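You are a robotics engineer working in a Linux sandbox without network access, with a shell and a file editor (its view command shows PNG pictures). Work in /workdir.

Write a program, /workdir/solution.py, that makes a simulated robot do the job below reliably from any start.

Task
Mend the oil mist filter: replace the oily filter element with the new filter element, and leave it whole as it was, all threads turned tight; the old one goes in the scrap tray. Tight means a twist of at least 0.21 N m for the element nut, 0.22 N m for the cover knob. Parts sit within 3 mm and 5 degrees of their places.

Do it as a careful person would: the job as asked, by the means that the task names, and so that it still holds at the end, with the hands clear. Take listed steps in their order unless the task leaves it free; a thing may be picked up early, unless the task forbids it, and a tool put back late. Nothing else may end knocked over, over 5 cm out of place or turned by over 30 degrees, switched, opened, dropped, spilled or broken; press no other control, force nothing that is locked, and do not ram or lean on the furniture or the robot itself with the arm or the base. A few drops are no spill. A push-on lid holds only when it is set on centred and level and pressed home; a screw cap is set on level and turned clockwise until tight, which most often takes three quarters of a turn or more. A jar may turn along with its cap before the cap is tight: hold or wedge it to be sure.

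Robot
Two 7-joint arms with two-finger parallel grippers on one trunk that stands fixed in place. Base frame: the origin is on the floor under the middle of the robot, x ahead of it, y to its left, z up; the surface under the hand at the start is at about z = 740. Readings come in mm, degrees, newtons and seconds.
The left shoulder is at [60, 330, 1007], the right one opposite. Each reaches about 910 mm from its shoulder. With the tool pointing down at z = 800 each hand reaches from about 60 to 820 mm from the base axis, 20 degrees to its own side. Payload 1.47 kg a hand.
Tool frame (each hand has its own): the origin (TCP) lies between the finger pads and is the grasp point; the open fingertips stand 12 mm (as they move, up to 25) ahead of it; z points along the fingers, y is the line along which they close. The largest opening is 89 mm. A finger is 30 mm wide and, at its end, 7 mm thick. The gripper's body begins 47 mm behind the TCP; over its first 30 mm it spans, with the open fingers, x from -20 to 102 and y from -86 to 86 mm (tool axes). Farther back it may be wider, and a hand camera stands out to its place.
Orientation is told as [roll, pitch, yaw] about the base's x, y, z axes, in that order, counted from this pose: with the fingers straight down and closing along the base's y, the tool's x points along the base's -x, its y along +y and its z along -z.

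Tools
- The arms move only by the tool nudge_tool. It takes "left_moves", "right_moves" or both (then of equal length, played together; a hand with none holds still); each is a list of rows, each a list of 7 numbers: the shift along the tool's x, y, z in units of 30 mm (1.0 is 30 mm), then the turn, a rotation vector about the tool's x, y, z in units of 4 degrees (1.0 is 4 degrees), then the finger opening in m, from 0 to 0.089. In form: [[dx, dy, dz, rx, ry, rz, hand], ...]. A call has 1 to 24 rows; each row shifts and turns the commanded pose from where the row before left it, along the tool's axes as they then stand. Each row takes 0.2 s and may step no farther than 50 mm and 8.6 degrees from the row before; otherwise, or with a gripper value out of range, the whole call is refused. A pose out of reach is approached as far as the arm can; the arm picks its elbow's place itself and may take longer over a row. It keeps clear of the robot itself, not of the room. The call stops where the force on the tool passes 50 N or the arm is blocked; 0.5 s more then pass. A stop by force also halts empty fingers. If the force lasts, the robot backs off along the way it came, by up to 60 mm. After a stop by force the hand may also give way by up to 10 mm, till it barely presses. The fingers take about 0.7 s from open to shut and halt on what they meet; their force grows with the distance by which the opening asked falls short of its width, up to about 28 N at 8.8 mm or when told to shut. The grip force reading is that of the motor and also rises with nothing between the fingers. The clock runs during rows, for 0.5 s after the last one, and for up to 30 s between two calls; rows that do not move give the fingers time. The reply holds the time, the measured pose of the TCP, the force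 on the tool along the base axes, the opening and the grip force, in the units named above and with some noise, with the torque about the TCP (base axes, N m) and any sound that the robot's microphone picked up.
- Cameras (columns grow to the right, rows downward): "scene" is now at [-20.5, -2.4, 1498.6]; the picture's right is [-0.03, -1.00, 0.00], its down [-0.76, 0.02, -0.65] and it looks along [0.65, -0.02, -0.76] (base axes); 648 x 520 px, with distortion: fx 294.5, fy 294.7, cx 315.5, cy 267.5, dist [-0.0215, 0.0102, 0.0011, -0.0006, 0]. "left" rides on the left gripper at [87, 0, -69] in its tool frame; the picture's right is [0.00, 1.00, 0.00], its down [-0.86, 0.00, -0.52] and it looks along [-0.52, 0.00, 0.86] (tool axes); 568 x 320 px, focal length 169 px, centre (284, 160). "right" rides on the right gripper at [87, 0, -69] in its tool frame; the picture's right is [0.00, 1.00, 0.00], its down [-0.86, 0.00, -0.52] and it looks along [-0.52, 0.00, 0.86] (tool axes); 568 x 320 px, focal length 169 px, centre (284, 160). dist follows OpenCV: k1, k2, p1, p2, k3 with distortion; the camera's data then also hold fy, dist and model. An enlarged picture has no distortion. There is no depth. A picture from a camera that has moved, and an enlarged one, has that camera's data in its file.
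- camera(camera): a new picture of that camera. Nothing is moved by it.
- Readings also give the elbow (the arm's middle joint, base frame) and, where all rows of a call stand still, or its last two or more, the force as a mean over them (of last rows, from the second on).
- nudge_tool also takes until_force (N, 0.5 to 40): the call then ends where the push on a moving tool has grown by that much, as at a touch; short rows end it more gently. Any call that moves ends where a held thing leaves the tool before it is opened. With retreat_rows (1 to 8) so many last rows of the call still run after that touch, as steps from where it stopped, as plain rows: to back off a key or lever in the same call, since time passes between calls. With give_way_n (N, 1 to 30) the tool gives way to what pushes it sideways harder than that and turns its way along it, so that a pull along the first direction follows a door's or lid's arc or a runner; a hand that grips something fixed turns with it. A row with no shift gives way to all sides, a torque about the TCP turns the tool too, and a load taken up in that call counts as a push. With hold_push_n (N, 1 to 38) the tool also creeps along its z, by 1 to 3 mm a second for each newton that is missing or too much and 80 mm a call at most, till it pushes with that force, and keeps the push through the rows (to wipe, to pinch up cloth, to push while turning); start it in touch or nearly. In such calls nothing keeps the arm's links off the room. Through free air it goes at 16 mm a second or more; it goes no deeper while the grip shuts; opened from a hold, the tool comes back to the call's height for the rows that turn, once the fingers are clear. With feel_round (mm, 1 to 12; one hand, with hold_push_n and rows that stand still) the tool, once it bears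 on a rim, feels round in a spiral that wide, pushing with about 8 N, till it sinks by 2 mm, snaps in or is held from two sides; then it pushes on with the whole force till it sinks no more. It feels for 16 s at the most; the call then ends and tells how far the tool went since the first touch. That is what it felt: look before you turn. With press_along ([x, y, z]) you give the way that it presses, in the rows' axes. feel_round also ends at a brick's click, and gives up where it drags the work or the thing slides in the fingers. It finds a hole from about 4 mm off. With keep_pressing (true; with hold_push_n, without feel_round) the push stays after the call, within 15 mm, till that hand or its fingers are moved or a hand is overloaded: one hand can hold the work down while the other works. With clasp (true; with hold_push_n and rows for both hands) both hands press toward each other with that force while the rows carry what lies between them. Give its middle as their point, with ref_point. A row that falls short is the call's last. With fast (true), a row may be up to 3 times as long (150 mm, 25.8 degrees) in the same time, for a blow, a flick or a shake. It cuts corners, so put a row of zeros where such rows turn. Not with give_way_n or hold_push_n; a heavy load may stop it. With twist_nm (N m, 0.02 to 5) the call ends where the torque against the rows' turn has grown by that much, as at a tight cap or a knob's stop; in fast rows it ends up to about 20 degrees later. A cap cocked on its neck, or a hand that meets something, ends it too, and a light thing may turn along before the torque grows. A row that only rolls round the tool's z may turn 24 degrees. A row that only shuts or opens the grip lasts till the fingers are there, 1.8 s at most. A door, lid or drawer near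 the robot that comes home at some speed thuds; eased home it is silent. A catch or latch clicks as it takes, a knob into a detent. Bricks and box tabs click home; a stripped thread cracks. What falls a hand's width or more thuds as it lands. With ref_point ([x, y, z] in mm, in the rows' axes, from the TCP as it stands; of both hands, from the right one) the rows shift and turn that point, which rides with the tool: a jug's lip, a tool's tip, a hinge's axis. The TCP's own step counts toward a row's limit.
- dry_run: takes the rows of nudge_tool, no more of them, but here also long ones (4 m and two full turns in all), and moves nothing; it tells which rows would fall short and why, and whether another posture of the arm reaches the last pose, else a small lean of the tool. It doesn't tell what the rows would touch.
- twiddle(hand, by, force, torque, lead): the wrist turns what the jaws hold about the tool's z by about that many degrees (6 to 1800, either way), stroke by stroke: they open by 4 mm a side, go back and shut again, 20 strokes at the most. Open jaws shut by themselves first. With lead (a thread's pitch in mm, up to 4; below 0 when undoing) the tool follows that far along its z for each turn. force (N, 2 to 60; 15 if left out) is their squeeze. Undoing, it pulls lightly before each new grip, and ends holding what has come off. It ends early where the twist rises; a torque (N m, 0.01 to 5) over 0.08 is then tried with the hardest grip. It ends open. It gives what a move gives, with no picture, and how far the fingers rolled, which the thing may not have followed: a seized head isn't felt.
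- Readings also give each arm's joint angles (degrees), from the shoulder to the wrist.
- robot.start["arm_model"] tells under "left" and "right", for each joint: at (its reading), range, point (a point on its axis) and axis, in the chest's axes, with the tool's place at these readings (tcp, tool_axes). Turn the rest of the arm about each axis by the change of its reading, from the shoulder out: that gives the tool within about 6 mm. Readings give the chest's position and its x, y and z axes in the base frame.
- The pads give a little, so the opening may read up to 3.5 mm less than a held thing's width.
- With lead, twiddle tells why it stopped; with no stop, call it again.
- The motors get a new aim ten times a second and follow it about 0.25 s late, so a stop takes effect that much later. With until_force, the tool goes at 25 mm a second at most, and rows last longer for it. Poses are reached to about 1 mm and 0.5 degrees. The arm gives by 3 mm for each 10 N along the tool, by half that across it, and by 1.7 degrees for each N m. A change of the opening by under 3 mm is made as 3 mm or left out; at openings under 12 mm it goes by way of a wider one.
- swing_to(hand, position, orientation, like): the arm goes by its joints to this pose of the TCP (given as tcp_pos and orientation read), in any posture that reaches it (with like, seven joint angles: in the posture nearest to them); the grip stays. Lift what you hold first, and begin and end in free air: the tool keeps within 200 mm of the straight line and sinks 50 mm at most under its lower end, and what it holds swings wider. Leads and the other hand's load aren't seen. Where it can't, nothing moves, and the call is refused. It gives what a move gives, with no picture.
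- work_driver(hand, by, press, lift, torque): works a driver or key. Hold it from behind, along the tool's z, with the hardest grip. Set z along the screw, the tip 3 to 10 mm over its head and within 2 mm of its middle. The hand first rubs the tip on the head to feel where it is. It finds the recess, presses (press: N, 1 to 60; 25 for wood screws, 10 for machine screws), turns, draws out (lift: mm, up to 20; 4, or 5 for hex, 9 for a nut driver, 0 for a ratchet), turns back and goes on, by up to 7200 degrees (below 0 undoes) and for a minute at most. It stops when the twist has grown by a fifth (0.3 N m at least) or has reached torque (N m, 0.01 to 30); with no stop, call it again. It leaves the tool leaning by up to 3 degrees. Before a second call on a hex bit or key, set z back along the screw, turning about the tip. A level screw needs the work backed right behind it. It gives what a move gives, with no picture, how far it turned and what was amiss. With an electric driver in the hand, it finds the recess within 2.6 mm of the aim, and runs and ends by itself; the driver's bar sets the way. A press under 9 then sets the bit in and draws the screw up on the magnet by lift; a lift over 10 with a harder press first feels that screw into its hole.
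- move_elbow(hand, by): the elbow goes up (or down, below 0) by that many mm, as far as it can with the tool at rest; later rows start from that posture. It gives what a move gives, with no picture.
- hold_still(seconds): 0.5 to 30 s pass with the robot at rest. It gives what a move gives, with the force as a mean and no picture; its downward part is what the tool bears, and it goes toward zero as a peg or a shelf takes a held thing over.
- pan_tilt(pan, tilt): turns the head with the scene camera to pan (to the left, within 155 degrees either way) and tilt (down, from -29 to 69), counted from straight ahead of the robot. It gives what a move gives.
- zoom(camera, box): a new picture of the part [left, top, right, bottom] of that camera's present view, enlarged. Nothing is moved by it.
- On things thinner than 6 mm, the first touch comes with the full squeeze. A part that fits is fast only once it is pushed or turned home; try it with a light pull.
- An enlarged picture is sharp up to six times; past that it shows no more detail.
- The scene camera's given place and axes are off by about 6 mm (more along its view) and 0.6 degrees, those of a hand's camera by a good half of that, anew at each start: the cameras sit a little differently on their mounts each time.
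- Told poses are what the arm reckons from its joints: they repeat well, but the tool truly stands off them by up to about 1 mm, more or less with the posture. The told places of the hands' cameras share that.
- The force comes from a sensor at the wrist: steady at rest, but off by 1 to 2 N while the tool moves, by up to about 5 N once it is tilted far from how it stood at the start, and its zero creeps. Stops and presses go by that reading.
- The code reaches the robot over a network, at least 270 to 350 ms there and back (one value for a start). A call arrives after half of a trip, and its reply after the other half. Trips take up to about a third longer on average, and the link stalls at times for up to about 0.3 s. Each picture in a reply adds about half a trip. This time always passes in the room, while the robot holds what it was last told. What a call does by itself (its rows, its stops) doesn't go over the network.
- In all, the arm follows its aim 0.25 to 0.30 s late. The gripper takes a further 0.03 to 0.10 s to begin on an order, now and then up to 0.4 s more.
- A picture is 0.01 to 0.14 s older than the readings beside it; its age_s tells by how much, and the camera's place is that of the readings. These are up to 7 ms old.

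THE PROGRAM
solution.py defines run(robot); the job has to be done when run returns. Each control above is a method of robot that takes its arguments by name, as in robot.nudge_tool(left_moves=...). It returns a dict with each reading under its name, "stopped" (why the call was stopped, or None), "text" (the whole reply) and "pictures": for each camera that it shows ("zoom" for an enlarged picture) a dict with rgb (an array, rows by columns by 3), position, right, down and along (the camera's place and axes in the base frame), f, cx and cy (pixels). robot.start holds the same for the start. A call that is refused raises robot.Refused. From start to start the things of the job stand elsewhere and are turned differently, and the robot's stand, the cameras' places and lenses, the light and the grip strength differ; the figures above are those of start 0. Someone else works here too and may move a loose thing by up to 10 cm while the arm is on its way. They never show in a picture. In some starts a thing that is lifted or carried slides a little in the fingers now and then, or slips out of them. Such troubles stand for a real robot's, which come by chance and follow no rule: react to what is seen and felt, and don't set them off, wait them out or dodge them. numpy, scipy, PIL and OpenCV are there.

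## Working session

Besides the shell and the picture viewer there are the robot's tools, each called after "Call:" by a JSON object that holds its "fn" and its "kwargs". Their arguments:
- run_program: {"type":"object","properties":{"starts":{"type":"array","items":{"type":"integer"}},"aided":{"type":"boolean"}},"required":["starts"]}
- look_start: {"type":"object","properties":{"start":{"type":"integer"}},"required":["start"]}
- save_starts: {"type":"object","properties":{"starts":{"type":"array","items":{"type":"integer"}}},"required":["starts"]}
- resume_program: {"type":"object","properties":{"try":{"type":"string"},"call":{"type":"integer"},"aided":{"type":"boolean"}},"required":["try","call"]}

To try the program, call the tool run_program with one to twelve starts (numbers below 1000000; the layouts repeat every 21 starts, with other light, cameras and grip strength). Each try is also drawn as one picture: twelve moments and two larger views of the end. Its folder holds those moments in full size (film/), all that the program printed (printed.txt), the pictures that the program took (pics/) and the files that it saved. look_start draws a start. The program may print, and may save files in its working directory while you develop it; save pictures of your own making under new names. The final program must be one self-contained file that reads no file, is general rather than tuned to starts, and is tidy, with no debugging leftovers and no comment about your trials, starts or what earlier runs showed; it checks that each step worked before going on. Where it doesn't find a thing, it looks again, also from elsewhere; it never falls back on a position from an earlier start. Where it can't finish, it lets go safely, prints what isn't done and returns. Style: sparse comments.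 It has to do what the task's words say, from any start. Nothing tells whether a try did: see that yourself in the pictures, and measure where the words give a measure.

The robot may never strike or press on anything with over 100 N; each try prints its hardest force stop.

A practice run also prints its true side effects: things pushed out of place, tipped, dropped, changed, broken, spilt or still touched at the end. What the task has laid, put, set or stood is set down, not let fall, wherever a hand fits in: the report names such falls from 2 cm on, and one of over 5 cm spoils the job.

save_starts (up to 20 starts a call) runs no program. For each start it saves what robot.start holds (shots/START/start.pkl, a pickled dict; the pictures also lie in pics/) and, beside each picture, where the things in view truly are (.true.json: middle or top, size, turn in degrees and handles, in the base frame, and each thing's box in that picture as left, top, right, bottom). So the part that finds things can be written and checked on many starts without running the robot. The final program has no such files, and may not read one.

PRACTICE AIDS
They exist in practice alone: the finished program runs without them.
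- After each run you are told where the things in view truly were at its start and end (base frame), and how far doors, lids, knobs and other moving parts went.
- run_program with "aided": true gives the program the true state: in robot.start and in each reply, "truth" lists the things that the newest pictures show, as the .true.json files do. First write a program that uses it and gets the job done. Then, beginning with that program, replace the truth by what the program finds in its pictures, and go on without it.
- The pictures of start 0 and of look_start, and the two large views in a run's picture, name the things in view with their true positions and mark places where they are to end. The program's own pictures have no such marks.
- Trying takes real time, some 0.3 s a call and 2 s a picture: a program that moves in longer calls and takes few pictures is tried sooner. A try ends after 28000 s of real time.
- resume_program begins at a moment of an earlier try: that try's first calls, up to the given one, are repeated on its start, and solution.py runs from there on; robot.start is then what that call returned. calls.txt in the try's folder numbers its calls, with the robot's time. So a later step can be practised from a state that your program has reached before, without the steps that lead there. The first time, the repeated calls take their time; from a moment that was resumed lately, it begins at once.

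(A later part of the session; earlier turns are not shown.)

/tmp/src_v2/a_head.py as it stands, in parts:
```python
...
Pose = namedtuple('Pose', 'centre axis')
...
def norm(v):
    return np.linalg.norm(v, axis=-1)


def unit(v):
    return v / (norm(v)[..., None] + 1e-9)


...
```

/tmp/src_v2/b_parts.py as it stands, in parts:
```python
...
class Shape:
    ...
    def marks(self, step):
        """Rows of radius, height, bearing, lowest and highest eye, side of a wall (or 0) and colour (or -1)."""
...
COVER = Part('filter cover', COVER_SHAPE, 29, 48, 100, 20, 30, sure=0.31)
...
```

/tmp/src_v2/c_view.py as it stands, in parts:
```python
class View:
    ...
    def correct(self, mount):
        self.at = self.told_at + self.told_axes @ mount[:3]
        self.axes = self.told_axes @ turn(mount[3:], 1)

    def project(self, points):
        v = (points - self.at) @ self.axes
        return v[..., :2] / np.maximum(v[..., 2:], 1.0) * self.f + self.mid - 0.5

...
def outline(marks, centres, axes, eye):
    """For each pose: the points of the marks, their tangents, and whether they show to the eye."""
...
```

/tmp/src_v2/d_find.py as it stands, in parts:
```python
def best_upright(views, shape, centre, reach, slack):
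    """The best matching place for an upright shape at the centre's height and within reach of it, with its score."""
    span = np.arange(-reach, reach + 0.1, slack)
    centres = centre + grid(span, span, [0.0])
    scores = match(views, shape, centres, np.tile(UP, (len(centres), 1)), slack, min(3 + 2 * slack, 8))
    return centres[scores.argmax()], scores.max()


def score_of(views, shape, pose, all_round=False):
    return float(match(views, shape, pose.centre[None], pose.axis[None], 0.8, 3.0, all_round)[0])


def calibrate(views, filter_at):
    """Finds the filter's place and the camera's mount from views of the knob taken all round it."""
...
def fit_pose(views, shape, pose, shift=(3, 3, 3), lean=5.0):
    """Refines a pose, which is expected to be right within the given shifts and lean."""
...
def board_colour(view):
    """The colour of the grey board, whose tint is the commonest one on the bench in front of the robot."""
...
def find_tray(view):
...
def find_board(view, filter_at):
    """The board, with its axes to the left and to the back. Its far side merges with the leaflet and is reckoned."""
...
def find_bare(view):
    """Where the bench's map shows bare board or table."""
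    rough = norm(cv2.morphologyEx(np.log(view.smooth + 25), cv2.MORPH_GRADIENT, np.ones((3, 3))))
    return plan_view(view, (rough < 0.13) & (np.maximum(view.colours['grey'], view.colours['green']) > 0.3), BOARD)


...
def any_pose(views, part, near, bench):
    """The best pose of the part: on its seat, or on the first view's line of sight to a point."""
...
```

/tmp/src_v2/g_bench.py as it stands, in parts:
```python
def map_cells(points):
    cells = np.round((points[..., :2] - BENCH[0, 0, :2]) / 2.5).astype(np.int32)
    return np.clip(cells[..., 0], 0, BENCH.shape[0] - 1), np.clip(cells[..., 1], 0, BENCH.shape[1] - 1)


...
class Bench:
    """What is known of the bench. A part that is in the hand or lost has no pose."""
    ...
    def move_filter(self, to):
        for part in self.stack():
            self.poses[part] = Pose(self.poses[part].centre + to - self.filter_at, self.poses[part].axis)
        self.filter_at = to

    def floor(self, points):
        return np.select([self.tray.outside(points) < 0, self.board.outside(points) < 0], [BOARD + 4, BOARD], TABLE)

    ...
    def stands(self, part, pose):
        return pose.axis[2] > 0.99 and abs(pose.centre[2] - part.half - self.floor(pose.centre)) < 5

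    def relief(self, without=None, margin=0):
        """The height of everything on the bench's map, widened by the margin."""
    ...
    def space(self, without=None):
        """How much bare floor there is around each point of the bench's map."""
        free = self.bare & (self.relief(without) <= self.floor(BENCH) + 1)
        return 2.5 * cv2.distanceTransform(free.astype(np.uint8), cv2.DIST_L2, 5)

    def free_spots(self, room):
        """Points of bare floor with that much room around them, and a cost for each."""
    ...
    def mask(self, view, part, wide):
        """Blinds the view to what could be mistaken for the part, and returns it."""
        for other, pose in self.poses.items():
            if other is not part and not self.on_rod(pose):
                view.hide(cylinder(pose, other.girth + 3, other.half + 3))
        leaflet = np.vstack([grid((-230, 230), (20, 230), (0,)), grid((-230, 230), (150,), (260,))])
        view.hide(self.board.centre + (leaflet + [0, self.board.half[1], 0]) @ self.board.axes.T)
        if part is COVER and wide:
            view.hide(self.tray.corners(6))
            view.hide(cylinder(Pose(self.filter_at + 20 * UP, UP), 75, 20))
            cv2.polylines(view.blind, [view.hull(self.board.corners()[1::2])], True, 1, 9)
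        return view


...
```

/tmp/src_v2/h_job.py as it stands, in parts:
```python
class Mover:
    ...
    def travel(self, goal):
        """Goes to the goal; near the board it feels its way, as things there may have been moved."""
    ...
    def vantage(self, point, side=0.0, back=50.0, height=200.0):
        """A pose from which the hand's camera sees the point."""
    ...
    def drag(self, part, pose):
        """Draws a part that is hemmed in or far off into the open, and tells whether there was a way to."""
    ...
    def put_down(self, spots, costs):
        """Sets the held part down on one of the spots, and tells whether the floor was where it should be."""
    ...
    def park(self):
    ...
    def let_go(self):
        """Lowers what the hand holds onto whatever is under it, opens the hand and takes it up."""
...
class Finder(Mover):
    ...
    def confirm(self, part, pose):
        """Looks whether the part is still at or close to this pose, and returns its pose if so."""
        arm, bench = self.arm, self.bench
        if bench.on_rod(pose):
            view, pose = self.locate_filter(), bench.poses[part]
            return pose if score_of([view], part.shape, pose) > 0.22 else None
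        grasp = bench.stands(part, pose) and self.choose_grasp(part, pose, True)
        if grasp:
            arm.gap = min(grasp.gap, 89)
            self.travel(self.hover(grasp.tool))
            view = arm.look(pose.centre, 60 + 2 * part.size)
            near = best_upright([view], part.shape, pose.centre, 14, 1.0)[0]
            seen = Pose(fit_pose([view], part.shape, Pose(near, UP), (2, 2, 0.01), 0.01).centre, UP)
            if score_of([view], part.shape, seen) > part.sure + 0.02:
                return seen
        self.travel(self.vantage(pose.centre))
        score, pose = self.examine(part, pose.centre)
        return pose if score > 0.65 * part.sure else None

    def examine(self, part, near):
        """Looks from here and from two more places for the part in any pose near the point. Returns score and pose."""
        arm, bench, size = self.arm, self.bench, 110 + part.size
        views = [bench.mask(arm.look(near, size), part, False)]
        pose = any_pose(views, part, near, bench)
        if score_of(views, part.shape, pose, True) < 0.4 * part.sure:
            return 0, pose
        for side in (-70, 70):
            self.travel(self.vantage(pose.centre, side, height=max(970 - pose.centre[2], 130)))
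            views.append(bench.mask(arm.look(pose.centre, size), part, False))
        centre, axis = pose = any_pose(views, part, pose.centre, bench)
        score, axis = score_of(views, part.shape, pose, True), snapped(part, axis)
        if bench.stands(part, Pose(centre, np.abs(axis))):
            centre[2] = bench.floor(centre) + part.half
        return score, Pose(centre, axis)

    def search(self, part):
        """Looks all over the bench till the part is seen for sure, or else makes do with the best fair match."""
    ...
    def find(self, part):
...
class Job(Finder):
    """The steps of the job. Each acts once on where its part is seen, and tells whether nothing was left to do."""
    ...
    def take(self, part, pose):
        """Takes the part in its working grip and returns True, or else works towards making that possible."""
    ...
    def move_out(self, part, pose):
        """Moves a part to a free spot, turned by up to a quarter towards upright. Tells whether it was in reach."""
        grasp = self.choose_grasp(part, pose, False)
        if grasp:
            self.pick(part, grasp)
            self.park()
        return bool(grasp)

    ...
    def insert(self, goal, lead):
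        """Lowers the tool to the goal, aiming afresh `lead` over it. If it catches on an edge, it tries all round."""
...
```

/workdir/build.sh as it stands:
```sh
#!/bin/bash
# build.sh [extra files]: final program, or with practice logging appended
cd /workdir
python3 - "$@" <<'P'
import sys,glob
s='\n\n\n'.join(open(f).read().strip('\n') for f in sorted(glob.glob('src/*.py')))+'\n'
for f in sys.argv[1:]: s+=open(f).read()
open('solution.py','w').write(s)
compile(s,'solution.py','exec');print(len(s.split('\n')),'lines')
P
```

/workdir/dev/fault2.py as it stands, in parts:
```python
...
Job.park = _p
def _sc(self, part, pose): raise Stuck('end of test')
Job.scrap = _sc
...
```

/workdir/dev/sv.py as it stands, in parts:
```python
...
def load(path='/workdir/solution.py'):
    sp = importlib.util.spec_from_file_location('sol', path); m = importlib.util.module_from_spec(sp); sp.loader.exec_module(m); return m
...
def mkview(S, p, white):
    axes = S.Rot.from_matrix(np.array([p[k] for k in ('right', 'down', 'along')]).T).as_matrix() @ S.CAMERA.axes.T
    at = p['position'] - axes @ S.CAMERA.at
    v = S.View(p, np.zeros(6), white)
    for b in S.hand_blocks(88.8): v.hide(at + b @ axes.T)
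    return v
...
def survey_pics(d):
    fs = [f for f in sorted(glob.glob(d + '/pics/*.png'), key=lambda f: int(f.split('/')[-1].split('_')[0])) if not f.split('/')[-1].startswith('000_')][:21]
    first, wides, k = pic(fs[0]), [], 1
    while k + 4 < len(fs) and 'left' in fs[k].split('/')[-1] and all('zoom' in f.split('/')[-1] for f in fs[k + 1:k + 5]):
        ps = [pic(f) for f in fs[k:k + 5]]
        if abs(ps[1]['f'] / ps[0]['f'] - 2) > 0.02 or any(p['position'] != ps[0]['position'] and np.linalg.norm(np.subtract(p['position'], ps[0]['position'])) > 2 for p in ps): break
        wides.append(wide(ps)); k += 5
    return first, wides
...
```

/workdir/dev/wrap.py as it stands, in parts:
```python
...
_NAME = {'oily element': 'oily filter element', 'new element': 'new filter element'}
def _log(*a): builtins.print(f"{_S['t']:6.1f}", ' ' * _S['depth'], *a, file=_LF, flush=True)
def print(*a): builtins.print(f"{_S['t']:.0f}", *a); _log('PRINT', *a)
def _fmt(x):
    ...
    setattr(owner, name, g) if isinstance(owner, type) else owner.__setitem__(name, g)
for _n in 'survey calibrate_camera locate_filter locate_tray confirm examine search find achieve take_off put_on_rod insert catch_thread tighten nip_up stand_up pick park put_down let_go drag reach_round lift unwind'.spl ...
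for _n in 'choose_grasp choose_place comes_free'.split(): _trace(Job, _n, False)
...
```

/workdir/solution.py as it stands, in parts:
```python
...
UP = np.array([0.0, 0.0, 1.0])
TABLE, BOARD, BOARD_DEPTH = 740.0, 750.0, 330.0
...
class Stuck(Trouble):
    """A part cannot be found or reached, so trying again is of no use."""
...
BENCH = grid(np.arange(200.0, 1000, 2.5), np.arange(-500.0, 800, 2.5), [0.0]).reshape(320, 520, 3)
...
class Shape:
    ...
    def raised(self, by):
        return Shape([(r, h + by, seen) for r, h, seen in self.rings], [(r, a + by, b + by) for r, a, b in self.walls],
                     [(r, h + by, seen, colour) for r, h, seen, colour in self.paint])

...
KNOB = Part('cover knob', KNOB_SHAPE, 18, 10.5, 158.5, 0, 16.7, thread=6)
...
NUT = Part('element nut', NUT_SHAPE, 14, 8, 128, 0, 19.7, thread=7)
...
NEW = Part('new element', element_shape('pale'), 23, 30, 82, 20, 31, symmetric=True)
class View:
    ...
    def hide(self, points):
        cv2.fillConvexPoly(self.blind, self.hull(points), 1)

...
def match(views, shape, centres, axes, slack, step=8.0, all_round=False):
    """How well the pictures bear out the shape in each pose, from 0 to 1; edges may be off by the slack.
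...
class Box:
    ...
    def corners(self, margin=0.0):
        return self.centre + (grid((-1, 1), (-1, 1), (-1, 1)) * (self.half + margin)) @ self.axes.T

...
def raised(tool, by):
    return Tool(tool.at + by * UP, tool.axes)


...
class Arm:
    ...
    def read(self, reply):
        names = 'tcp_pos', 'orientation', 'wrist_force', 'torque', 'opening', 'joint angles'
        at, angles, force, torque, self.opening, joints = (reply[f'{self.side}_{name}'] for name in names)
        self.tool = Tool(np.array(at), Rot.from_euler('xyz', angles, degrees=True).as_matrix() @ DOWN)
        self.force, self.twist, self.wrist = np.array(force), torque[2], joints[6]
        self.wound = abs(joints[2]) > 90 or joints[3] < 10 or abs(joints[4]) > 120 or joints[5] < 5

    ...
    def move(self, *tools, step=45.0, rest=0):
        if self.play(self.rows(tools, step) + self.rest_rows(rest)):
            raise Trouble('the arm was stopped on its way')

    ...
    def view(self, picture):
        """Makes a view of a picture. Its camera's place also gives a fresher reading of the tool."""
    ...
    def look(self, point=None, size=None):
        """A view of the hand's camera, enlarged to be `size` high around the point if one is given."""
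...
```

```bash
cd /workdir; ls runs/034_start63018/pics/0[012]*.png | xargs -n1 basename | tr '\n' ' '; echo; cat > dev/cv1.py <<'E'
import sys, glob, numpy as np
sys.path.insert(0, 'dev'); from sv import *
S = load(); np.set_printoptions(precision=2, suppress=True); d = 'runs/034_start63018'
first, wides = survey_pics(d); v = mkview(S, wides[0], np.ones(3)); white = v.white = S.board_colour(v)
H = np.array([690., 230, 750]); bench = S.Bench(H, S.find_board(v, H), S.find_tray(v), S.find_bare(v))
zs = sorted(glob.glob(d + '/pics/0*_zoom.png'))[4:8]
at, mount, sc = S.calibrate([mkview(S, pic(f), white) for f in zs], H); print(at, mount, sc); bench.move_filter(at)
bench.poses[S.OLD] = S.Pose(np.array([633., -39, 784]), S.UP); bench.poses[S.KNOB] = S.Pose(np.array([622., 359, 760]), S.UP); bench.poses[S.COVER] = S.Pose(np.array([620., 100, 798]), S.UP)
def V(n):
    v = mkview(S, pic(f'{d}/pics/{n}_zoom.png'), white); v.correct(mount); return bench.mask(v, S.COVER, False)
vs = [V(n) for n in (410, 413, 415)]
p = S.any_pose(vs[:1], S.COVER, np.array([620., 100, 798]), bench); print('one view', p, S.score_of(vs[:1], S.COVER.shape, p, True))
p = S.any_pose(vs, S.COVER, p.centre, bench); print('three', p, S.score_of(vs, S.COVER.shape, p, True))
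t = S.fit_pose(vs, S.COVER.shape, S.Pose(np.array([702., 73, 798]), S.UP)); print('true', t, S.score_of(vs, S.COVER.shape, t, True), [round(S.score_of([v], S.COVER.shape, t, True), 2) for v in vs])
print('upright search', S.best_upright(vs, S.COVER.shape, np.array([620., 100, 798]), 120, 2.5))
out = []
for v in vs:
    im = v.rgb.astype(np.uint8)[..., ::-1].copy()
    for q, c in ((p, (0, 255, 255)), (t, (0, 255, 0))):
        m = S.COVER.shape.marks(3); pts, _, sh = (x[0] for x in S.outline(m, q.centre[None], q.axis[None], v.at))
        for u in v.project(pts[sh]): cv2.circle(im, tuple(int(x) for x in u), 1, c, -1)
    out.append(im)
cv2.imwrite('/tmp/m.png', np.hstack(out))
E
python3 dev/cv1.py; python3 - <<'E'
import sys, glob, pickle, numpy as np
sys.path.insert(0, 'dev'); from col import *
np.set_printoptions(precision=2, suppress=True)
for d in sorted(sum((glob.glob(f'runs/{r}_start*') for r in '014 015 019 020 022 029'.split()), [])):
    try: log = pickle.load(open(d + '/log.pkl', 'rb'))
    except Exception: continue
    for l in open(d + '/log.txt'):
        m = re.search(r' pic (\d+)$', l)
        if m: k = int(m[1])
        m = re.search(r'= any_pose \(\. \. \.\) filter cover \[.*?-> P\[(.*?)\] a\[(.*?)\]', l)
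        if m:
            c, a = vec(m[1]), S.unit(vec(m[2])); o = [o for o in log[k]['truth'] if o['name'] == 'filter cover'][0]
            s = O.score_of([mk(O, log[j], log[j]['white']) for j in (k - 2, k - 1, k)], O.COVER.shape, O.Pose(c, a), True)
            if np.linalg.norm(c - o['centre']) > 10 and s > 0.2: print(d[5:], c, a, 'true', o['centre'], 'age', round(log[k]['t'] - o['t']), '%.2f' % s)
E
```

```text
000_left.png 000_right.png 000_scene.png 006_left.png 008_left.png 009_zoom.png 010_zoom.png 011_zoom.png 013_zoom.png 016_left.png 018_zoom.png 022_zoom.png 024_zoom.png 027_zoom.png 
[689.46 229.78 749.58] [ 1.68  0.87  2.58  0.03  0.27 -0.09] 0.5881472153051555
one view Pose(centre=array([641.61,  10.4 , 817.01]), axis=array([ 0.99,  0.06, -0.08])) 0.3577328933751617
three Pose(centre=array([634.48,  -5.42, 783.42]), axis=array([-1.  ,  0.  ,  0.01])) 0.3645169445443004
true Pose(centre=array([701.63,  72.98, 797.22]), axis=array([-0.01, -0.  ,  1.  ])) 0.3907592986640601 [0.26, 0.39, 0.44]
upright search (array([702.5,  72.5, 798. ]), np.float64(0.44467801905676213))
014_start6 [511.1  97.8 773.2] [0.64 0.75 0.18] true [510.0, 97.0, 786.0] age 0 0.37
020_start6 [601.  174.9 812.9] [ 0.28 -0.14 -0.95] true [-266.0, 327.0, 32.0] age 0 0.25
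020_start6 [584.4 184.4 823.7] [ 0.02 -0.05  1.  ] true [-266.0, 327.0, 32.0] age 0 0.24
020_start6 [587.6 189.9 800.1] [ 0.03  0.25 -0.97] true [-266.0, 327.0, 32.0] age 0 0.22
020_start6 [597.  183.6 816. ] [-0.17 -0.23  0.96] true [-266.0, 327.0, 32.0] age 0 0.23
020_start6 [ 527.6 -120.7  787. ] [1.   0.02 0.06] true [-266.0, 327.0, 32.0] age 0 0.21
020_start6 [ 535.5 -125.5  784.1] [-1.   -0.   -0.01] true [-266.0, 327.0, 32.0] age 0 0.29
```

View /tmp/m.png

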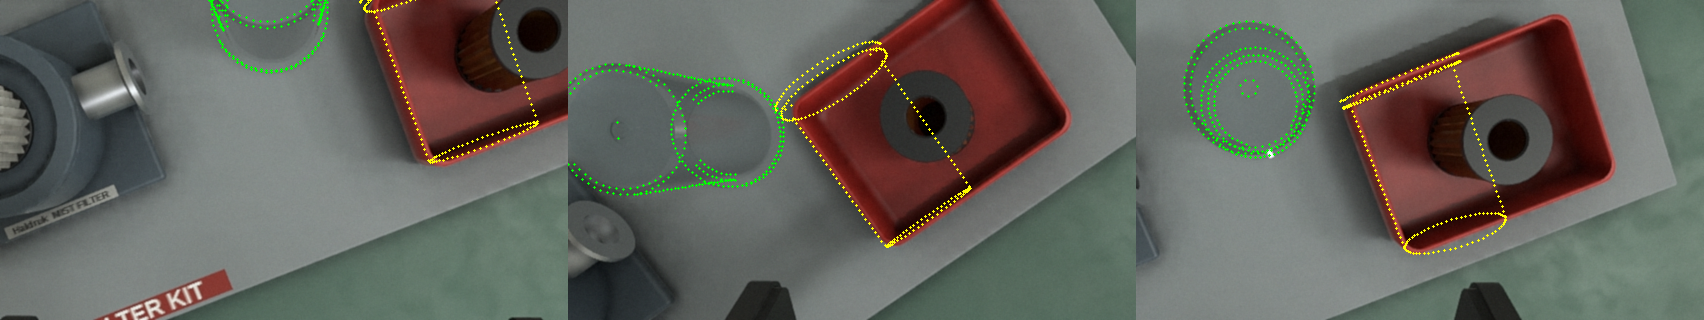

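```bash
cd /workdir; python3 - <<'E'
p='src/g_bench.py'; s=open(p).read()
a='''        if part is COVER and wide:
            view.hide(self.tray.corners(6))
'''
b='''        if part is COVER:
            view.hide(self.tray.corners(6))
        if part is COVER and wide:
'''
assert a in s; s=s.replace(a,b); open(p,'w').write(s)

p='src/h_job.py'; s=open(p).read()
a=s[s.index("        self.travel(self.vantage(pose.centre))\n        score, pose = self.examine(part, pose.centre)"):s.index("    def examine(")]
b='''        shifted = [self.standing_near(part, pose.centre)] if bench.stands(part, pose) else []
        for near in shifted + [pose.centre]:
            seen = self.verify(part, near, pose)
            if seen:
                return seen
        return None

    def standing_near(self, part, centre):
        """The likeliest place of a part that stood at the centre and may have been shifted."""
        bench, views = self.bench, []
        for side in (-60, 60):
            self.travel(self.vantage(centre, side))
            views.append(bench.mask(self.arm.look(centre, 340), part, False))
        spots = BENCH[(norm((BENCH - centre)[..., :2]) < 120) & (bench.relief(without=part) < BOARD + 12)]
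        spots[:, 2] = bench.floor(spots) + part.half
        return spots[match(views, part.shape, spots, np.tile(UP, (len(spots), 1)), 2.0, 5.0, True).argmax()]

    def verify(self, part, near, expected):
        """The part's pose if it is seen near the point. A weak match counts only where the part was expected."""
        self.travel(self.vantage(near))
        score, pose = self.examine(part, near)
        return pose if score > part.sure * (0.65 if norm(pose.centre - expected.centre) < 30 else 1) else None

'''
s=s.replace(a,b)
a='''            self.travel(self.vantage(pose.centre))
            score, seen = self.examine(part, pose.centre)
            pose = seen if score > 0.65 * part.sure else pose
            if not (self.move_out(part, pose) or self.drag(part, pose)):
                raise Stuck(f'there is no way to get at the {part.name}')
'''
b='''            pose = self.verify(part, pose.centre, pose) or pose
            if not (self.move_out(part, pose) or self.drag(part, pose)):
                del self.bench.poses[part]
                failure = Stuck if part in self.cleared else Trouble
                self.cleared.add(part)
                raise failure(f'there is no way to get at the {part.name}')
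'''
assert a in s; s=s.replace(a,b); open(p,'w').write(s)
E
sed -i "s/locate_tray confirm examine/locate_tray confirm standing_near verify examine/" dev/wrap.py
cat > dev/fault4.py <<'E'

# practice test: parts are parked in tight places, and the belief of where they are is then shifted by 50..100 mm
def _test(self, part, pose):
    rng, bench = np.random.default_rng(int(self.arm.white.sum() * 1000)), self.bench
    for part in (COVER, KNOB, COVER, NEW, COVER, COVER, KNOB, COVER):
        try:
            self.blocked.clear(); self.cleared.clear()
            for _ in range(4):
                if self.take(part, self.find(part)): break
            spots, _ = bench.free_spots(part.girth + 10)
            room = bench.space()[map_cells(spots)] - part.girth
            cost = rng.uniform(0, 60, len(spots)) + room + np.maximum(norm((spots - self.left.shoulder)[:, :2]) - 720, 0) + 100 * (spots[:, 2] < BOARD) * rng.uniform(0, 1) + norm(spots - bench.filter_at) / 8
            if not self.put_down(spots, cost): self.park()
            true = bench.poses.pop(part)
            spots, _ = bench.free_spots(part.girth + 12); d = norm((spots - true.centre)[:, :2])
            spots = spots[(d > 50) & (d < 100) & (norm((spots - self.left.shoulder)[:, :2]) < 680)]
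            fake = spots[rng.integers(len(spots))] + part.half * UP
            self.arm.move(raised(self.arm.aim, max(960 - self.arm.aim.at[2], 0)))
            bench.poses[part] = Pose(fake, UP); t = _S['t']
            seen = self.find(part); o = _TR[_NAME.get(part.name, part.name)]
            _log('TEST', part.name, fake.round(), '->', _fmt(seen), 'true', o['centre'], 'err %.0f dt %.0f' % (norm(seen.centre - o['centre']), _S['t'] - t))
        except Trouble as e:
            _log('TEST', part.name, 'TROUBLE', e); self.let_go()
    raise Stuck('end of test')
_rem = Job.remove
Job.remove = lambda self, part, pose: _test(self, part, pose) if part is NUT else _rem(self, part, pose)
E
./build.sh; python3 dev/cv1.py | tail -4; ./build.sh dev/wrap.py dev/fault4.py
```

```text
1601 lines
one view Pose(centre=array([689.55, 230.08, 849.88]), axis=array([ 0.03, -0.01,  1.  ])) 0.20702391833086528
three Pose(centre=array([662.79, 198.28, 807.01]), axis=array([-0.16, -0.25, -0.95])) 0.1679675790612037
true Pose(centre=array([701.63,  72.98, 797.22]), axis=array([-0.01, -0.  ,  1.  ])) 0.3888458674674554 [0.25, 0.39, 0.44]
upright search (array([702.5,  72.5, 798. ]), np.float64(0.4423569545711619))
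1708 lines
```

Call:
{"fn": "run_program", "kwargs": {"starts": [63018,3063,3091,3090,3020,3009,3097,2101,2111,2113,42013,42005], "aided": true}}

```text
start 63018: the program ran to its end; ended at 238 s after 118 calls; force stops 0; side effects: none; picture: runs/035_start63018/film.png
truly, at the start (base frame, mm): new filter element middle [808.0, 174.0, 780.0], turned -155.0 degrees; pressure disc middle [690.0, 230.0, 866.0], turned -90.0 degrees; filter cover middle [690.0, 230.0, 850.0], turned -90.0 degrees; element nut middle [690.0, 230.0, 878.0], turned -90.0 degrees; cover knob middle [690.0, 230.0, 908.0], turned -90.0 degrees; oily filter element middle [690.0, 230.0, 832.0], turned -90.0 degrees; scrap top [635.0, -40.0, 754.0], turned -90.0 degrees; scrap tray middle [635.0, -40.0, 767.0], turned -90.0 degrees
truly, at the end (base frame, mm): new filter element middle [808.0, 174.0, 780.0], turned -155.0 degrees; pressure disc middle [690.0, 230.0, 866.0], turned -90.0 degrees; filter cover middle [639.0, 100.0, 798.0], turned -88.0 degrees; element nut middle [690.0, 230.0, 878.0], turned -90.0 degrees; cover knob middle [621.0, 359.0, 760.0], turned 6.0 degrees; oily filter element middle [690.0, 230.0, 832.0], turned -90.0 degrees; scrap top [635.0, -40.0, 754.0], turned -90.0 degrees; mist filter housing middle [690.0, 230.0, 828.0], turned -90.0 degrees; scrap tray middle [635.0, -40.0, 767.0], turned -90.0 degrees; mist filter kit board middle [720.0, 230.0, 749.0], turned -90.0 degrees; mist filter leaflet middle [990.0, 230.0, 873.0], turned -90.0 degrees
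^^^^^^^^^^^^^^^^^
  File "solution.py", line 1707, in <lambda>
    Job.remove = lambda self, part, pose: _test(self, part, pose) if part is NUT else _rem(self, part, pose)
                                          ~~~~~^^^^^^^^^^^^^^^^^^
  File "solution.py", line 1698, in _test
    fake = spots[rng.integers(len(spots))] + part.half * UP
                 ~~~~~~~~~~~~^^^^^^^^^^^^
  File "numpy/random/_generator.pyx", line 677, in numpy.random._generator.Generator.integers
  File "numpy/random/_bounded_integers.pyx", line 1334, in numpy.random._bounded_integers._rand_int64
ValueError: high <= 0

start 3063: the program ran to its end; ended at 384 s after 189 calls; force stops 0; side effects: none; picture: runs/035_start3063/film.png
truly, at the start (base frame, mm): new filter element middle [808.0, 174.0, 780.0], turned -155.0 degrees; pressure disc middle [690.0, 230.0, 866.0], turned -90.0 degrees; filter cover middle [690.0, 230.0, 850.0], turned -90.0 degrees; element nut middle [690.0, 230.0, 878.0], turned -90.0 degrees; cover knob middle [690.0, 230.0, 908.0], turned -90.0 degrees; oily filter element middle [690.0, 230.0, 832.0], turned -90.0 degrees; scrap top [635.0, -40.0, 754.0], turned -90.0 degrees; scrap tray middle [635.0, -40.0, 767.0], turned -90.0 degrees
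truly, at the end (base frame, mm): new filter element middle [808.0, 174.0, 780.0], turned -155.0 degrees; pressure disc middle [690.0, 230.0, 866.0], turned -90.0 degrees; filter cover middle [640.0, 101.0, 798.0], turned -88.0 degrees; element nut middle [690.0, 230.0, 878.0], turned -90.0 degrees; cover knob middle [701.0, 120.0, 760.0], turned -77.0 degrees; oily filter element middle [690.0, 230.0, 832.0], turned -90.0 degrees; scrap top [635.0, -40.0, 754.0], turned -90.0 degrees; mist filter housing middle [690.0, 230.0, 828.0], turned -90.0 degrees; scrap tray middle [635.0, -40.0, 767.0], turned -90.0 degrees; mist filter kit board middle [720.0, 230.0, 749.0], turned -90.0 degrees; mist filter leaflet middle [990.0, 230.0, 873.0], turned -90.0 degrees
^^^^^^^^^^^^^^^^^
  File "solution.py", line 1707, in <lambda>
    Job.remove = lambda self, part, pose: _test(self, part, pose) if part is NUT else _rem(self, part, pose)
                                          ~~~~~^^^^^^^^^^^^^^^^^^
  File "solution.py", line 1698, in _test
    fake = spots[rng.integers(len(spots))] + part.half * UP
                 ~~~~~~~~~~~~^^^^^^^^^^^^
  File "numpy/random/_generator.pyx", line 677, in numpy.random._generator.Generator.integers
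  File "numpy/random/_bounded_integers.pyx", line 1334, in numpy.random._bounded_integers._rand_int64
ValueError: high <= 0

start 3091: the program ran to its end; ended at 803 s after 391 calls; force stops 0; side effects: none; picture: runs/035_start3091/film.png
truly, at the start (base frame, mm): new filter element middle [808.0, -9.0, 780.0], turned 155.0 degrees; pressure disc middle [690.0, 130.0, 866.0], turned -90.0 degrees; filter cover middle [690.0, 130.0, 850.0], turned -90.0 degrees; element nut middle [690.0, 130.0, 878.0], turned -90.0 degrees; cover knob middle [690.0, 130.0, 908.0], turned -90.0 degrees; oily filter element middle [690.0, 130.0, 832.0], turned -90.0 degrees; scrap top [635.0, -140.0, 754.0], turned -90.0 degrees
truly, at the end (base frame, mm): new filter element middle [699.0, -1.0, 780.0], turned -178.0 degrees; pressure disc middle [690.0, 130.0, 866.0], turned -90.0 degrees; filter cover middle [781.0, 239.0, 798.0], turned -168.0 degrees; element nut middle [690.0, 130.0, 878.0], turned -90.0 degrees; cover knob middle [641.0, -21.0, 760.0], turned 39.0 degrees; oily filter element middle [690.0, 130.0, 832.0], turned -90.0 degrees; scrap top [635.0, -140.0, 754.0], turned -90.0 degrees
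786 Stopped: end of test. Not done: take off the element nut; take off the pressure disc; put the oily element in the scrap tray; fit the new element; fit the pressure disc; fit the element nut; fit the filter cover; fit the cover knob.

start 3090: the program ran to its end; ended at 752 s after 374 calls; force stops 0; side effects: none; picture: runs/035_start3090/film.png
truly, at the start (base frame, mm): new filter element middle [731.0, -13.0, 780.0], turned 150.0 degrees; pressure disc middle [590.0, 180.0, 866.0], turned -90.0 degrees; filter cover middle [590.0, 180.0, 850.0], turned -90.0 degrees; element nut middle [590.0, 180.0, 878.0], turned -90.0 degrees; cover knob middle [590.0, 180.0, 908.0], turned -90.0 degrees; oily filter element middle [590.0, 180.0, 832.0], turned -90.0 degrees; scrap top [535.0, -90.0, 754.0], turned -90.0 degrees; scrap tray middle [535.0, -90.0, 767.0], turned -90.0 degrees
truly, at the end (base frame, mm): new filter element middle [500.0, 281.0, 780.0], turned -130.0 degrees; pressure disc middle [590.0, 180.0, 866.0], turned -90.0 degrees; filter cover middle [699.0, 181.0, 798.0], turned -113.0 degrees; element nut middle [590.0, 180.0, 878.0], turned -90.0 degrees; cover knob middle [600.0, 320.0, 760.0], turned 43.0 degrees; oily filter element middle [590.0, 180.0, 832.0], turned -90.0 degrees; scrap top [535.0, -90.0, 754.0], turned -90.0 degrees
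734 Stopped: end of test. Not done: take off the element nut; take off the pressure disc; put the oily element in the scrap tray; fit the new element; fit the pressure disc; fit the element nut; fit the filter cover; fit the cover knob.

start 3020: the program ran to its end; ended at 777 s after 370 calls; force stops 0; side effects: none; picture: runs/035_start3020/film.png
truly, at the start (base frame, mm): new filter element middle [817.0, -60.0, 780.0], turned -133.0 degrees; pressure disc middle [690.0, 130.0, 866.0], turned -90.0 degrees; filter cover middle [690.0, 130.0, 850.0], turned -90.0 degrees; element nut middle [690.0, 130.0, 878.0], turned -90.0 degrees; cover knob middle [690.0, 130.0, 908.0], turned -90.0 degrees; oily filter element middle [690.0, 130.0, 832.0], turned -90.0 degrees; scrap top [635.0, -46.0, 754.0], turned -118.0 degrees
truly, at the end (base frame, mm): new filter element middle [698.0, 320.0, 780.0], turned 178.0 degrees; pressure disc middle [690.0, 130.0, 866.0], turned -90.0 degrees; filter cover middle [639.0, 360.0, 798.0], turned -69.0 degrees; element nut middle [690.0, 130.0, 878.0], turned -90.0 degrees; cover knob middle [700.0, 259.0, 760.0], turned 111.0 degrees; oily filter element middle [690.0, 130.0, 832.0], turned -90.0 degrees; scrap top [635.0, -46.0, 754.0], turned -118.0 degrees
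761 Stopped: end of test. Not done: take off the element nut; take off the pressure disc; put the oily element in the scrap tray; fit the new element; fit the pressure disc; fit the element nut; fit the filter cover; fit the cover knob.

start 3009: the program ran to its end; ended at 714 s after 357 calls; force stops 0; side effects: none; picture: runs/035_start3009/film.png
truly, at the start (base frame, mm): new filter element middle [679.0, 34.0, 780.0], turned -26.0 degrees; pressure disc middle [590.0, 180.0, 866.0], turned -90.0 degrees; filter cover middle [590.0, 180.0, 850.0], turned -90.0 degrees; element nut middle [590.0, 180.0, 878.0], turned -90.0 degrees; cover knob middle [590.0, 180.0, 908.0], turned -90.0 degrees; oily filter element middle [590.0, 180.0, 832.0], turned -90.0 degrees; scrap top [535.0, -90.0, 754.0], turned -90.0 degrees; scrap tray middle [535.0, -90.0, 767.0], turned -90.0 degrees
truly, at the end (base frame, mm): new filter element middle [745.0, 239.0, 780.0], turned -17.0 degrees; pressure disc middle [590.0, 180.0, 866.0], turned -90.0 degrees; filter cover middle [700.0, 200.0, 798.0], turned -163.0 degrees; element nut middle [590.0, 180.0, 878.0], turned -90.0 degrees; cover knob middle [641.0, 80.0, 760.0], turned 50.0 degrees; oily filter element middle [590.0, 180.0, 832.0], turned -90.0 degrees; scrap top [535.0, -90.0, 754.0], turned -90.0 degrees
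697 Stopped: end of test. Not done: take off the element nut; take off the pressure disc; put the oily element in the scrap tray; fit the new element; fit the pressure disc; fit the element nut; fit the filter cover; fit the cover knob.

start 3097: the program ran to its end; ended at 452 s after 220 calls; force stops 0; side effects: none; picture: runs/035_start3097/film.png
truly, at the start (base frame, mm): new filter element middle [691.0, -56.0, 780.0], turned -114.0 degrees; pressure disc middle [690.0, 80.0, 866.0], turned -90.0 degrees; filter cover middle [690.0, 80.0, 850.0], turned -90.0 degrees; element nut middle [690.0, 80.0, 878.0], turned -90.0 degrees; cover knob middle [690.0, 80.0, 908.0], turned -90.0 degrees; oily filter element middle [690.0, 80.0, 832.0], turned -90.0 degrees; scrap top [635.0, -190.0, 754.0], turned -90.0 degrees
truly, at the end (base frame, mm): new filter element middle [600.0, -20.0, 780.0], turned -115.0 degrees; pressure disc middle [690.0, 80.0, 866.0], turned -90.0 degrees; filter cover middle [759.0, 220.0, 798.0], turned -109.0 degrees; element nut middle [690.0, 80.0, 878.0], turned -90.0 degrees; cover knob middle [601.0, 139.0, 760.0], turned 72.0 degrees; oily filter element middle [690.0, 80.0, 832.0], turned -90.0 degrees; scrap top [635.0, -190.0, 754.0], turned -90.0 degrees; mist filter housing middle [690.0, 80.0, 828.0], turned -90.0 degrees; mist filter kit board middle [720.0, 80.0, 749.0], turned -90.0 degrees; scrap tray middle [635.0, -190.0, 767.0], turned -90.0 degrees; mist filter leaflet middle [990.0, 80.0, 873.0], turned -90.0 degrees
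^^^^^^^^^^^^^^^^^
  File "solution.py", line 1707, in <lambda>
    Job.remove = lambda self, part, pose: _test(self, part, pose) if part is NUT else _rem(self, part, pose)
                                          ~~~~~^^^^^^^^^^^^^^^^^^
  File "solution.py", line 1698, in _test
    fake = spots[rng.integers(len(spots))] + part.half * UP
                 ~~~~~~~~~~~~^^^^^^^^^^^^
  File "numpy/random/_generator.pyx", line 677, in numpy.random._generator.Generator.integers
  File "numpy/random/_bounded_integers.pyx", line 1334, in numpy.random._bounded_integers._rand_int64
ValueError: high <= 0

start 2101: the program ran to its end; ended at 800 s after 398 calls; force stops 0; side effects: none; picture: runs/035_start2101/film.png
truly, at the start (base frame, mm): new filter element middle [732.0, 23.0, 780.0], turned -171.0 degrees; pressure disc middle [590.0, 180.0, 866.0], turned -90.0 degrees; filter cover middle [590.0, 180.0, 850.0], turned -90.0 degrees; element nut middle [590.0, 180.0, 878.0], turned -90.0 degrees; cover knob middle [590.0, 180.0, 908.0], turned -90.0 degrees; oily filter element middle [590.0, 180.0, 832.0], turned -90.0 degrees; scrap top [535.0, -90.0, 754.0], turned -90.0 degrees; scrap tray middle [535.0, -90.0, 767.0], turned -90.0 degrees; mist filter housing middle [590.0, 180.0, 828.0], turned -90.0 degrees
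truly, at the end (base frame, mm): new filter element middle [521.0, 281.0, 780.0], turned -63.0 degrees; pressure disc middle [590.0, 180.0, 866.0], turned -90.0 degrees; filter cover middle [660.0, 19.0, 798.0], turned -164.0 degrees; element nut middle [590.0, 180.0, 878.0], turned -90.0 degrees; cover knob middle [701.0, 200.0, 760.0], turned 1.0 degrees; oily filter element middle [590.0, 180.0, 832.0], turned -90.0 degrees; scrap top [535.0, -90.0, 754.0], turned -90.0 degrees
782 Stopped: end of test. Not done: take off the element nut; take off the pressure disc; put the oily element in the scrap tray; fit the new element; fit the pressure disc; fit the element nut; fit the filter cover; fit the cover knob.

start 2111: the program ran to its end; ended at 442 s after 224 calls; force stops 0; side effects: none; picture: runs/035_start2111/film.png
truly, at the start (base frame, mm): new filter element middle [777.0, -41.0, 780.0], turned 18.0 degrees; pressure disc middle [640.0, 130.0, 866.0], turned -90.0 degrees; filter cover middle [640.0, 130.0, 850.0], turned -90.0 degrees; element nut middle [640.0, 130.0, 878.0], turned -90.0 degrees; cover knob middle [640.0, 130.0, 908.0], turned -90.0 degrees; oily filter element middle [640.0, 130.0, 832.0], turned -90.0 degrees; scrap top [585.0, -140.0, 754.0], turned -90.0 degrees; scrap tray middle [585.0, -140.0, 767.0], turned -90.0 degrees
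truly, at the end (base frame, mm): new filter element middle [740.0, 139.0, 780.0], turned 89.0 degrees; pressure disc middle [640.0, 130.0, 866.0], turned -90.0 degrees; filter cover middle [659.0, 0.0, 798.0], turned -129.0 degrees; element nut middle [640.0, 130.0, 878.0], turned -90.0 degrees; cover knob middle [541.0, 260.0, 760.0], turned 7.0 degrees; oily filter element middle [640.0, 130.0, 832.0], turned -90.0 degrees; scrap top [585.0, -140.0, 754.0], turned -90.0 degrees; mist filter housing middle [640.0, 130.0, 828.0], turned -90.0 degrees; mist filter kit board middle [670.0, 130.0, 749.0], turned -90.0 degrees; mist filter leaflet middle [940.0, 130.0, 873.0], turned -90.0 degrees; scrap tray middle [585.0, -140.0, 767.0], turned -90.0 degrees; wipe carton middle [992.0, 150.0, 1242.0], turned -93.0 degrees; wool carton middle [984.0, 30.0, 1235.0], turned -93.0 degrees; bolt carton middle [993.0, 270.0, 1225.0], turned -86.0 degrees
^^^^^^^^^^^^^^^^^
  File "solution.py", line 1707, in <lambda>
    Job.remove = lambda self, part, pose: _test(self, part, pose) if part is NUT else _rem(self, part, pose)
                                          ~~~~~^^^^^^^^^^^^^^^^^^
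  File "solution.py", line 1698, in _test
    fake = spots[rng.integers(len(spots))] + part.half * UP
                 ~~~~~~~~~~~~^^^^^^^^^^^^
  File "numpy/random/_generator.pyx", line 677, in numpy.random._generator.Generator.integers
  File "numpy/random/_bounded_integers.pyx", line 1334, in numpy.random._bounded_integers._rand_int64
ValueError: high <= 0

start 2113: the program ran to its end; ended at 759 s after 370 calls; force stops 0; side effects: none; picture: runs/035_start2113/film.png
truly, at the start (base frame, mm): new filter element middle [845.0, 8.0, 780.0], turned 107.0 degrees; pressure disc middle [690.0, 180.0, 866.0], turned -90.0 degrees; filter cover middle [690.0, 180.0, 850.0], turned -90.0 degrees; element nut middle [690.0, 180.0, 878.0], turned -90.0 degrees; cover knob middle [690.0, 180.0, 908.0], turned -90.0 degrees; oily filter element middle [690.0, 180.0, 832.0], turned -90.0 degrees; scrap top [635.0, -90.0, 754.0], turned -90.0 degrees
truly, at the end (base frame, mm): new filter element middle [641.0, 78.0, 780.0], turned 166.0 degrees; pressure disc middle [690.0, 180.0, 866.0], turned -90.0 degrees; filter cover middle [700.0, 40.0, 798.0], turned -114.0 degrees; element nut middle [690.0, 180.0, 878.0], turned -90.0 degrees; cover knob middle [622.0, 280.0, 760.0], turned 92.0 degrees; oily filter element middle [690.0, 180.0, 832.0], turned -90.0 degrees; scrap top [635.0, -90.0, 754.0], turned -90.0 degrees; mist filter housing middle [690.0, 180.0, 828.0], turned -90.0 degrees; scrap tray middle [635.0, -90.0, 767.0], turned -90.0 degrees; mist filter kit board middle [720.0, 180.0, 749.0], turned -90.0 degrees; mist filter leaflet middle [990.0, 180.0, 873.0], turned -90.0 degrees
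^^^^^^^^^^^^^^^^^
  File "solution.py", line 1707, in <lambda>
    Job.remove = lambda self, part, pose: _test(self, part, pose) if part is NUT else _rem(self, part, pose)
                                          ~~~~~^^^^^^^^^^^^^^^^^^
  File "solution.py", line 1698, in _test
    fake = spots[rng.integers(len(spots))] + part.half * UP
                 ~~~~~~~~~~~~^^^^^^^^^^^^
  File "numpy/random/_generator.pyx", line 677, in numpy.random._generator.Generator.integers
  File "numpy/random/_bounded_integers.pyx", line 1334, in numpy.random._bounded_integers._rand_int64
ValueError: high <= 0

start 42013: the program ran to its end; ended at 755 s after 375 calls; force stops 0; side effects: none; picture: runs/035_start42013/film.png
truly, at the start (base frame, mm): new filter element middle [845.0, 8.0, 780.0], turned 107.0 degrees; pressure disc middle [690.0, 180.0, 866.0], turned -90.0 degrees; filter cover middle [690.0, 180.0, 850.0], turned -90.0 degrees; element nut middle [690.0, 180.0, 878.0], turned -90.0 degrees; cover knob middle [690.0, 180.0, 908.0], turned -90.0 degrees; oily filter element middle [690.0, 180.0, 832.0], turned -90.0 degrees; scrap top [635.0, -90.0, 754.0], turned -90.0 degrees; scrap tray middle [635.0, -90.0, 767.0], turned -90.0 degrees
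truly, at the end (base frame, mm): new filter element middle [601.0, 360.0, 780.0], turned 163.0 degrees; pressure disc middle [690.0, 180.0, 866.0], turned -90.0 degrees; filter cover middle [720.0, 40.0, 798.0], turned -132.0 degrees; element nut middle [690.0, 180.0, 878.0], turned -90.0 degrees; cover knob middle [601.0, 79.0, 760.0], turned -62.0 degrees; oily filter element middle [690.0, 180.0, 832.0], turned -90.0 degrees; scrap top [635.0, -90.0, 754.0], turned -90.0 degrees
738 Stopped: end of test. Not done: take off the element nut; take off the pressure disc; put the oily element in the scrap tray; fit the new element; fit the pressure disc; fit the element nut; fit the filter cover; fit the cover knob.

start 42005: the program ran to its end; ended at 775 s after 388 calls; force stops 0; side effects: none; picture: runs/035_start42005/film.png
truly, at the start (base frame, mm): new filter element middle [691.0, 147.0, 780.0], turned -95.0 degrees; pressure disc middle [590.0, 180.0, 866.0], turned -90.0 degrees; filter cover middle [590.0, 180.0, 850.0], turned -90.0 degrees; element nut middle [590.0, 180.0, 878.0], turned -90.0 degrees; cover knob middle [590.0, 180.0, 908.0], turned -90.0 degrees; oily filter element middle [590.0, 180.0, 832.0], turned -90.0 degrees; scrap top [535.0, -90.0, 754.0], turned -90.0 degrees; scrap tray middle [535.0, -90.0, 767.0], turned -90.0 degrees; mist filter housing middle [590.0, 180.0, 828.0], turned -90.0 degrees
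truly, at the end (base frame, mm): new filter element middle [641.0, 301.0, 780.0], turned -59.0 degrees; pressure disc middle [590.0, 180.0, 866.0], turned -90.0 degrees; filter cover middle [539.0, 299.0, 798.0], turned -61.0 degrees; element nut middle [590.0, 180.0, 878.0], turned -90.0 degrees; cover knob middle [501.0, 60.0, 760.0], turned -20.0 degrees; oily filter element middle [590.0, 180.0, 832.0], turned -90.0 degrees; scrap top [535.0, -90.0, 754.0], turned -90.0 degrees
759 Stopped: end of test. Not done: take off the element nut; take off the pressure disc; put the oily element in the scrap tray; fit the new element; fit the pressure disc; fit the element nut; fit the filter cover; fit the cover knob.
```

```bash
cd /workdir; ./build.sh; python3 - <<'E'
import glob,re,collections,numpy as np
R=collections.defaultdict(list)
for f in sorted(glob.glob('runs/035_*/log.txt')):
    L=open(f).read().split('\n'); last=0
    for i,l in enumerate(L):
        if '> find' in l: last=i
        if 'TEST' in l:
            if 'TROUBLE' in l: print(f[14:20],l); continue
            name=re.search(r'TEST (.*?) \[',l)[1]; err,dt=map(float,re.search(r'err (\S+) dt (\S+)',l).groups())
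            seg=L[last:i]; ex=[float(re.search(r'-> \(([\d.]+)',x)[1]) for x in seg if '< examine' in x]
            sn=[np.array(re.search(r'-> \[(.*?)\]',x)[1].split(),float) for x in seg if '< standing_near' in x]
            true=np.array(re.search(r'true \[(.*?)\]',l)[1].split(','),float)
            e1=np.linalg.norm(sn[0]-true) if sn else -1
            R[name].append((err,dt,e1,ex[-1] if ex else -1))
            if err>2.5 or len(ex)!=1 or e1>8: print(f[14:20],l.strip(),'first guess err %.0f'%e1,ex,any('> search' in x for x in seg))
for k,v in R.items():
    a=np.array(v); print(k,len(a),'err max',a[:,0].max(),'dt med/max',np.median(a[:,1]),a[:,1].max(),'guess err med/max',np.median(a[:,2]).round(1),a[:,2].max().round(),'score min/med',a[:,3].min(),np.median(a[:,3]))
E
grep -h PRINT runs/035_*/log.txt | grep -v 'end of test' | head
```

```text
1601 lines
3009/l  431.1   TEST new element TROUBLE it slipped out of the fingers
3091/l 440.2   TEST filter cover [700. 320. 798.] -> P[811.9 224.7 798. ] a[0. 0. 1.] true [812.0, 224.0, 798.0] err 1 dt 63 first guess err 103 [0.21, 0.0, 0.41] True
filter cover 44 err max 1.0 dt med/max 20.0 63.0 guess err med/max 1.0 103.0 score min/med 0.34 0.47
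cover knob 19 err max 2.0 dt med/max 21.0 24.0 guess err med/max 1.1 3.0 score min/med 0.56 0.63
new element 7 err max 1.0 dt med/max 21.0 21.0 guess err med/max 1.1 2.0 score min/med 0.47 0.5
```

```bash
cd /workdir; diff /tmp/solution_v2.py solution.py; awk 'length > 120' solution.py | wc -l; cp solution.py /tmp/solution_v3.py; rm -rf /tmp/src_v3; cp -r src /tmp/src_v3; md5sum solution.py
```

```text
932c932
<         if part is COVER and wide:
---
>         if part is COVER:
933a934
>         if part is COVER and wide:
1285,1287c1286,1307
<         self.travel(self.vantage(pose.centre))
<         score, pose = self.examine(part, pose.centre)
<         return pose if score > 0.65 * part.sure else None
---
>         shifted = [self.standing_near(part, pose.centre)] if bench.stands(part, pose) else []
>         for near in shifted + [pose.centre]:
>             seen = self.verify(part, near, pose)
>             if seen:
>                 return seen
>         return None
> 
>     def standing_near(self, part, centre):
>         """The likeliest place of a part that stood at the centre and may have been shifted."""
>         bench, views = self.bench, []
>         for side in (-60, 60):
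>             self.travel(self.vantage(centre, side))
>             views.append(bench.mask(self.arm.look(centre, 340), part, False))
>         spots = BENCH[(norm((BENCH - centre)[..., :2]) < 120) & (bench.relief(without=part) < BOARD + 12)]
>         spots[:, 2] = bench.floor(spots) + part.half
>         return spots[match(views, part.shape, spots, np.tile(UP, (len(spots), 1)), 2.0, 5.0, True).argmax()]
> 
>     def verify(self, part, near, expected):
>         """The part's pose if it is seen near the point. A weak match counts only where the part was expected."""
>         self.travel(self.vantage(near))
>         score, pose = self.examine(part, near)
>         return pose if score > part.sure * (0.65 if norm(pose.centre - expected.centre) < 30 else 1) else None
1427,1429c1447
<             self.travel(self.vantage(pose.centre))
<             score, seen = self.examine(part, pose.centre)
<             pose = seen if score > 0.65 * part.sure else pose
---
>             pose = self.verify(part, pose.centre, pose) or pose
1431c1449,1452
<                 raise Stuck(f'there is no way to get at the {part.name}')
---
>                 del self.bench.poses[part]
>                 failure = Stuck if part in self.cleared else Trouble
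>                 self.cleared.add(part)
>                 raise failure(f'there is no way to get at the {part.name}')
0
4e28a726bdd48cabdbb74f60214654b1  solution.py
```

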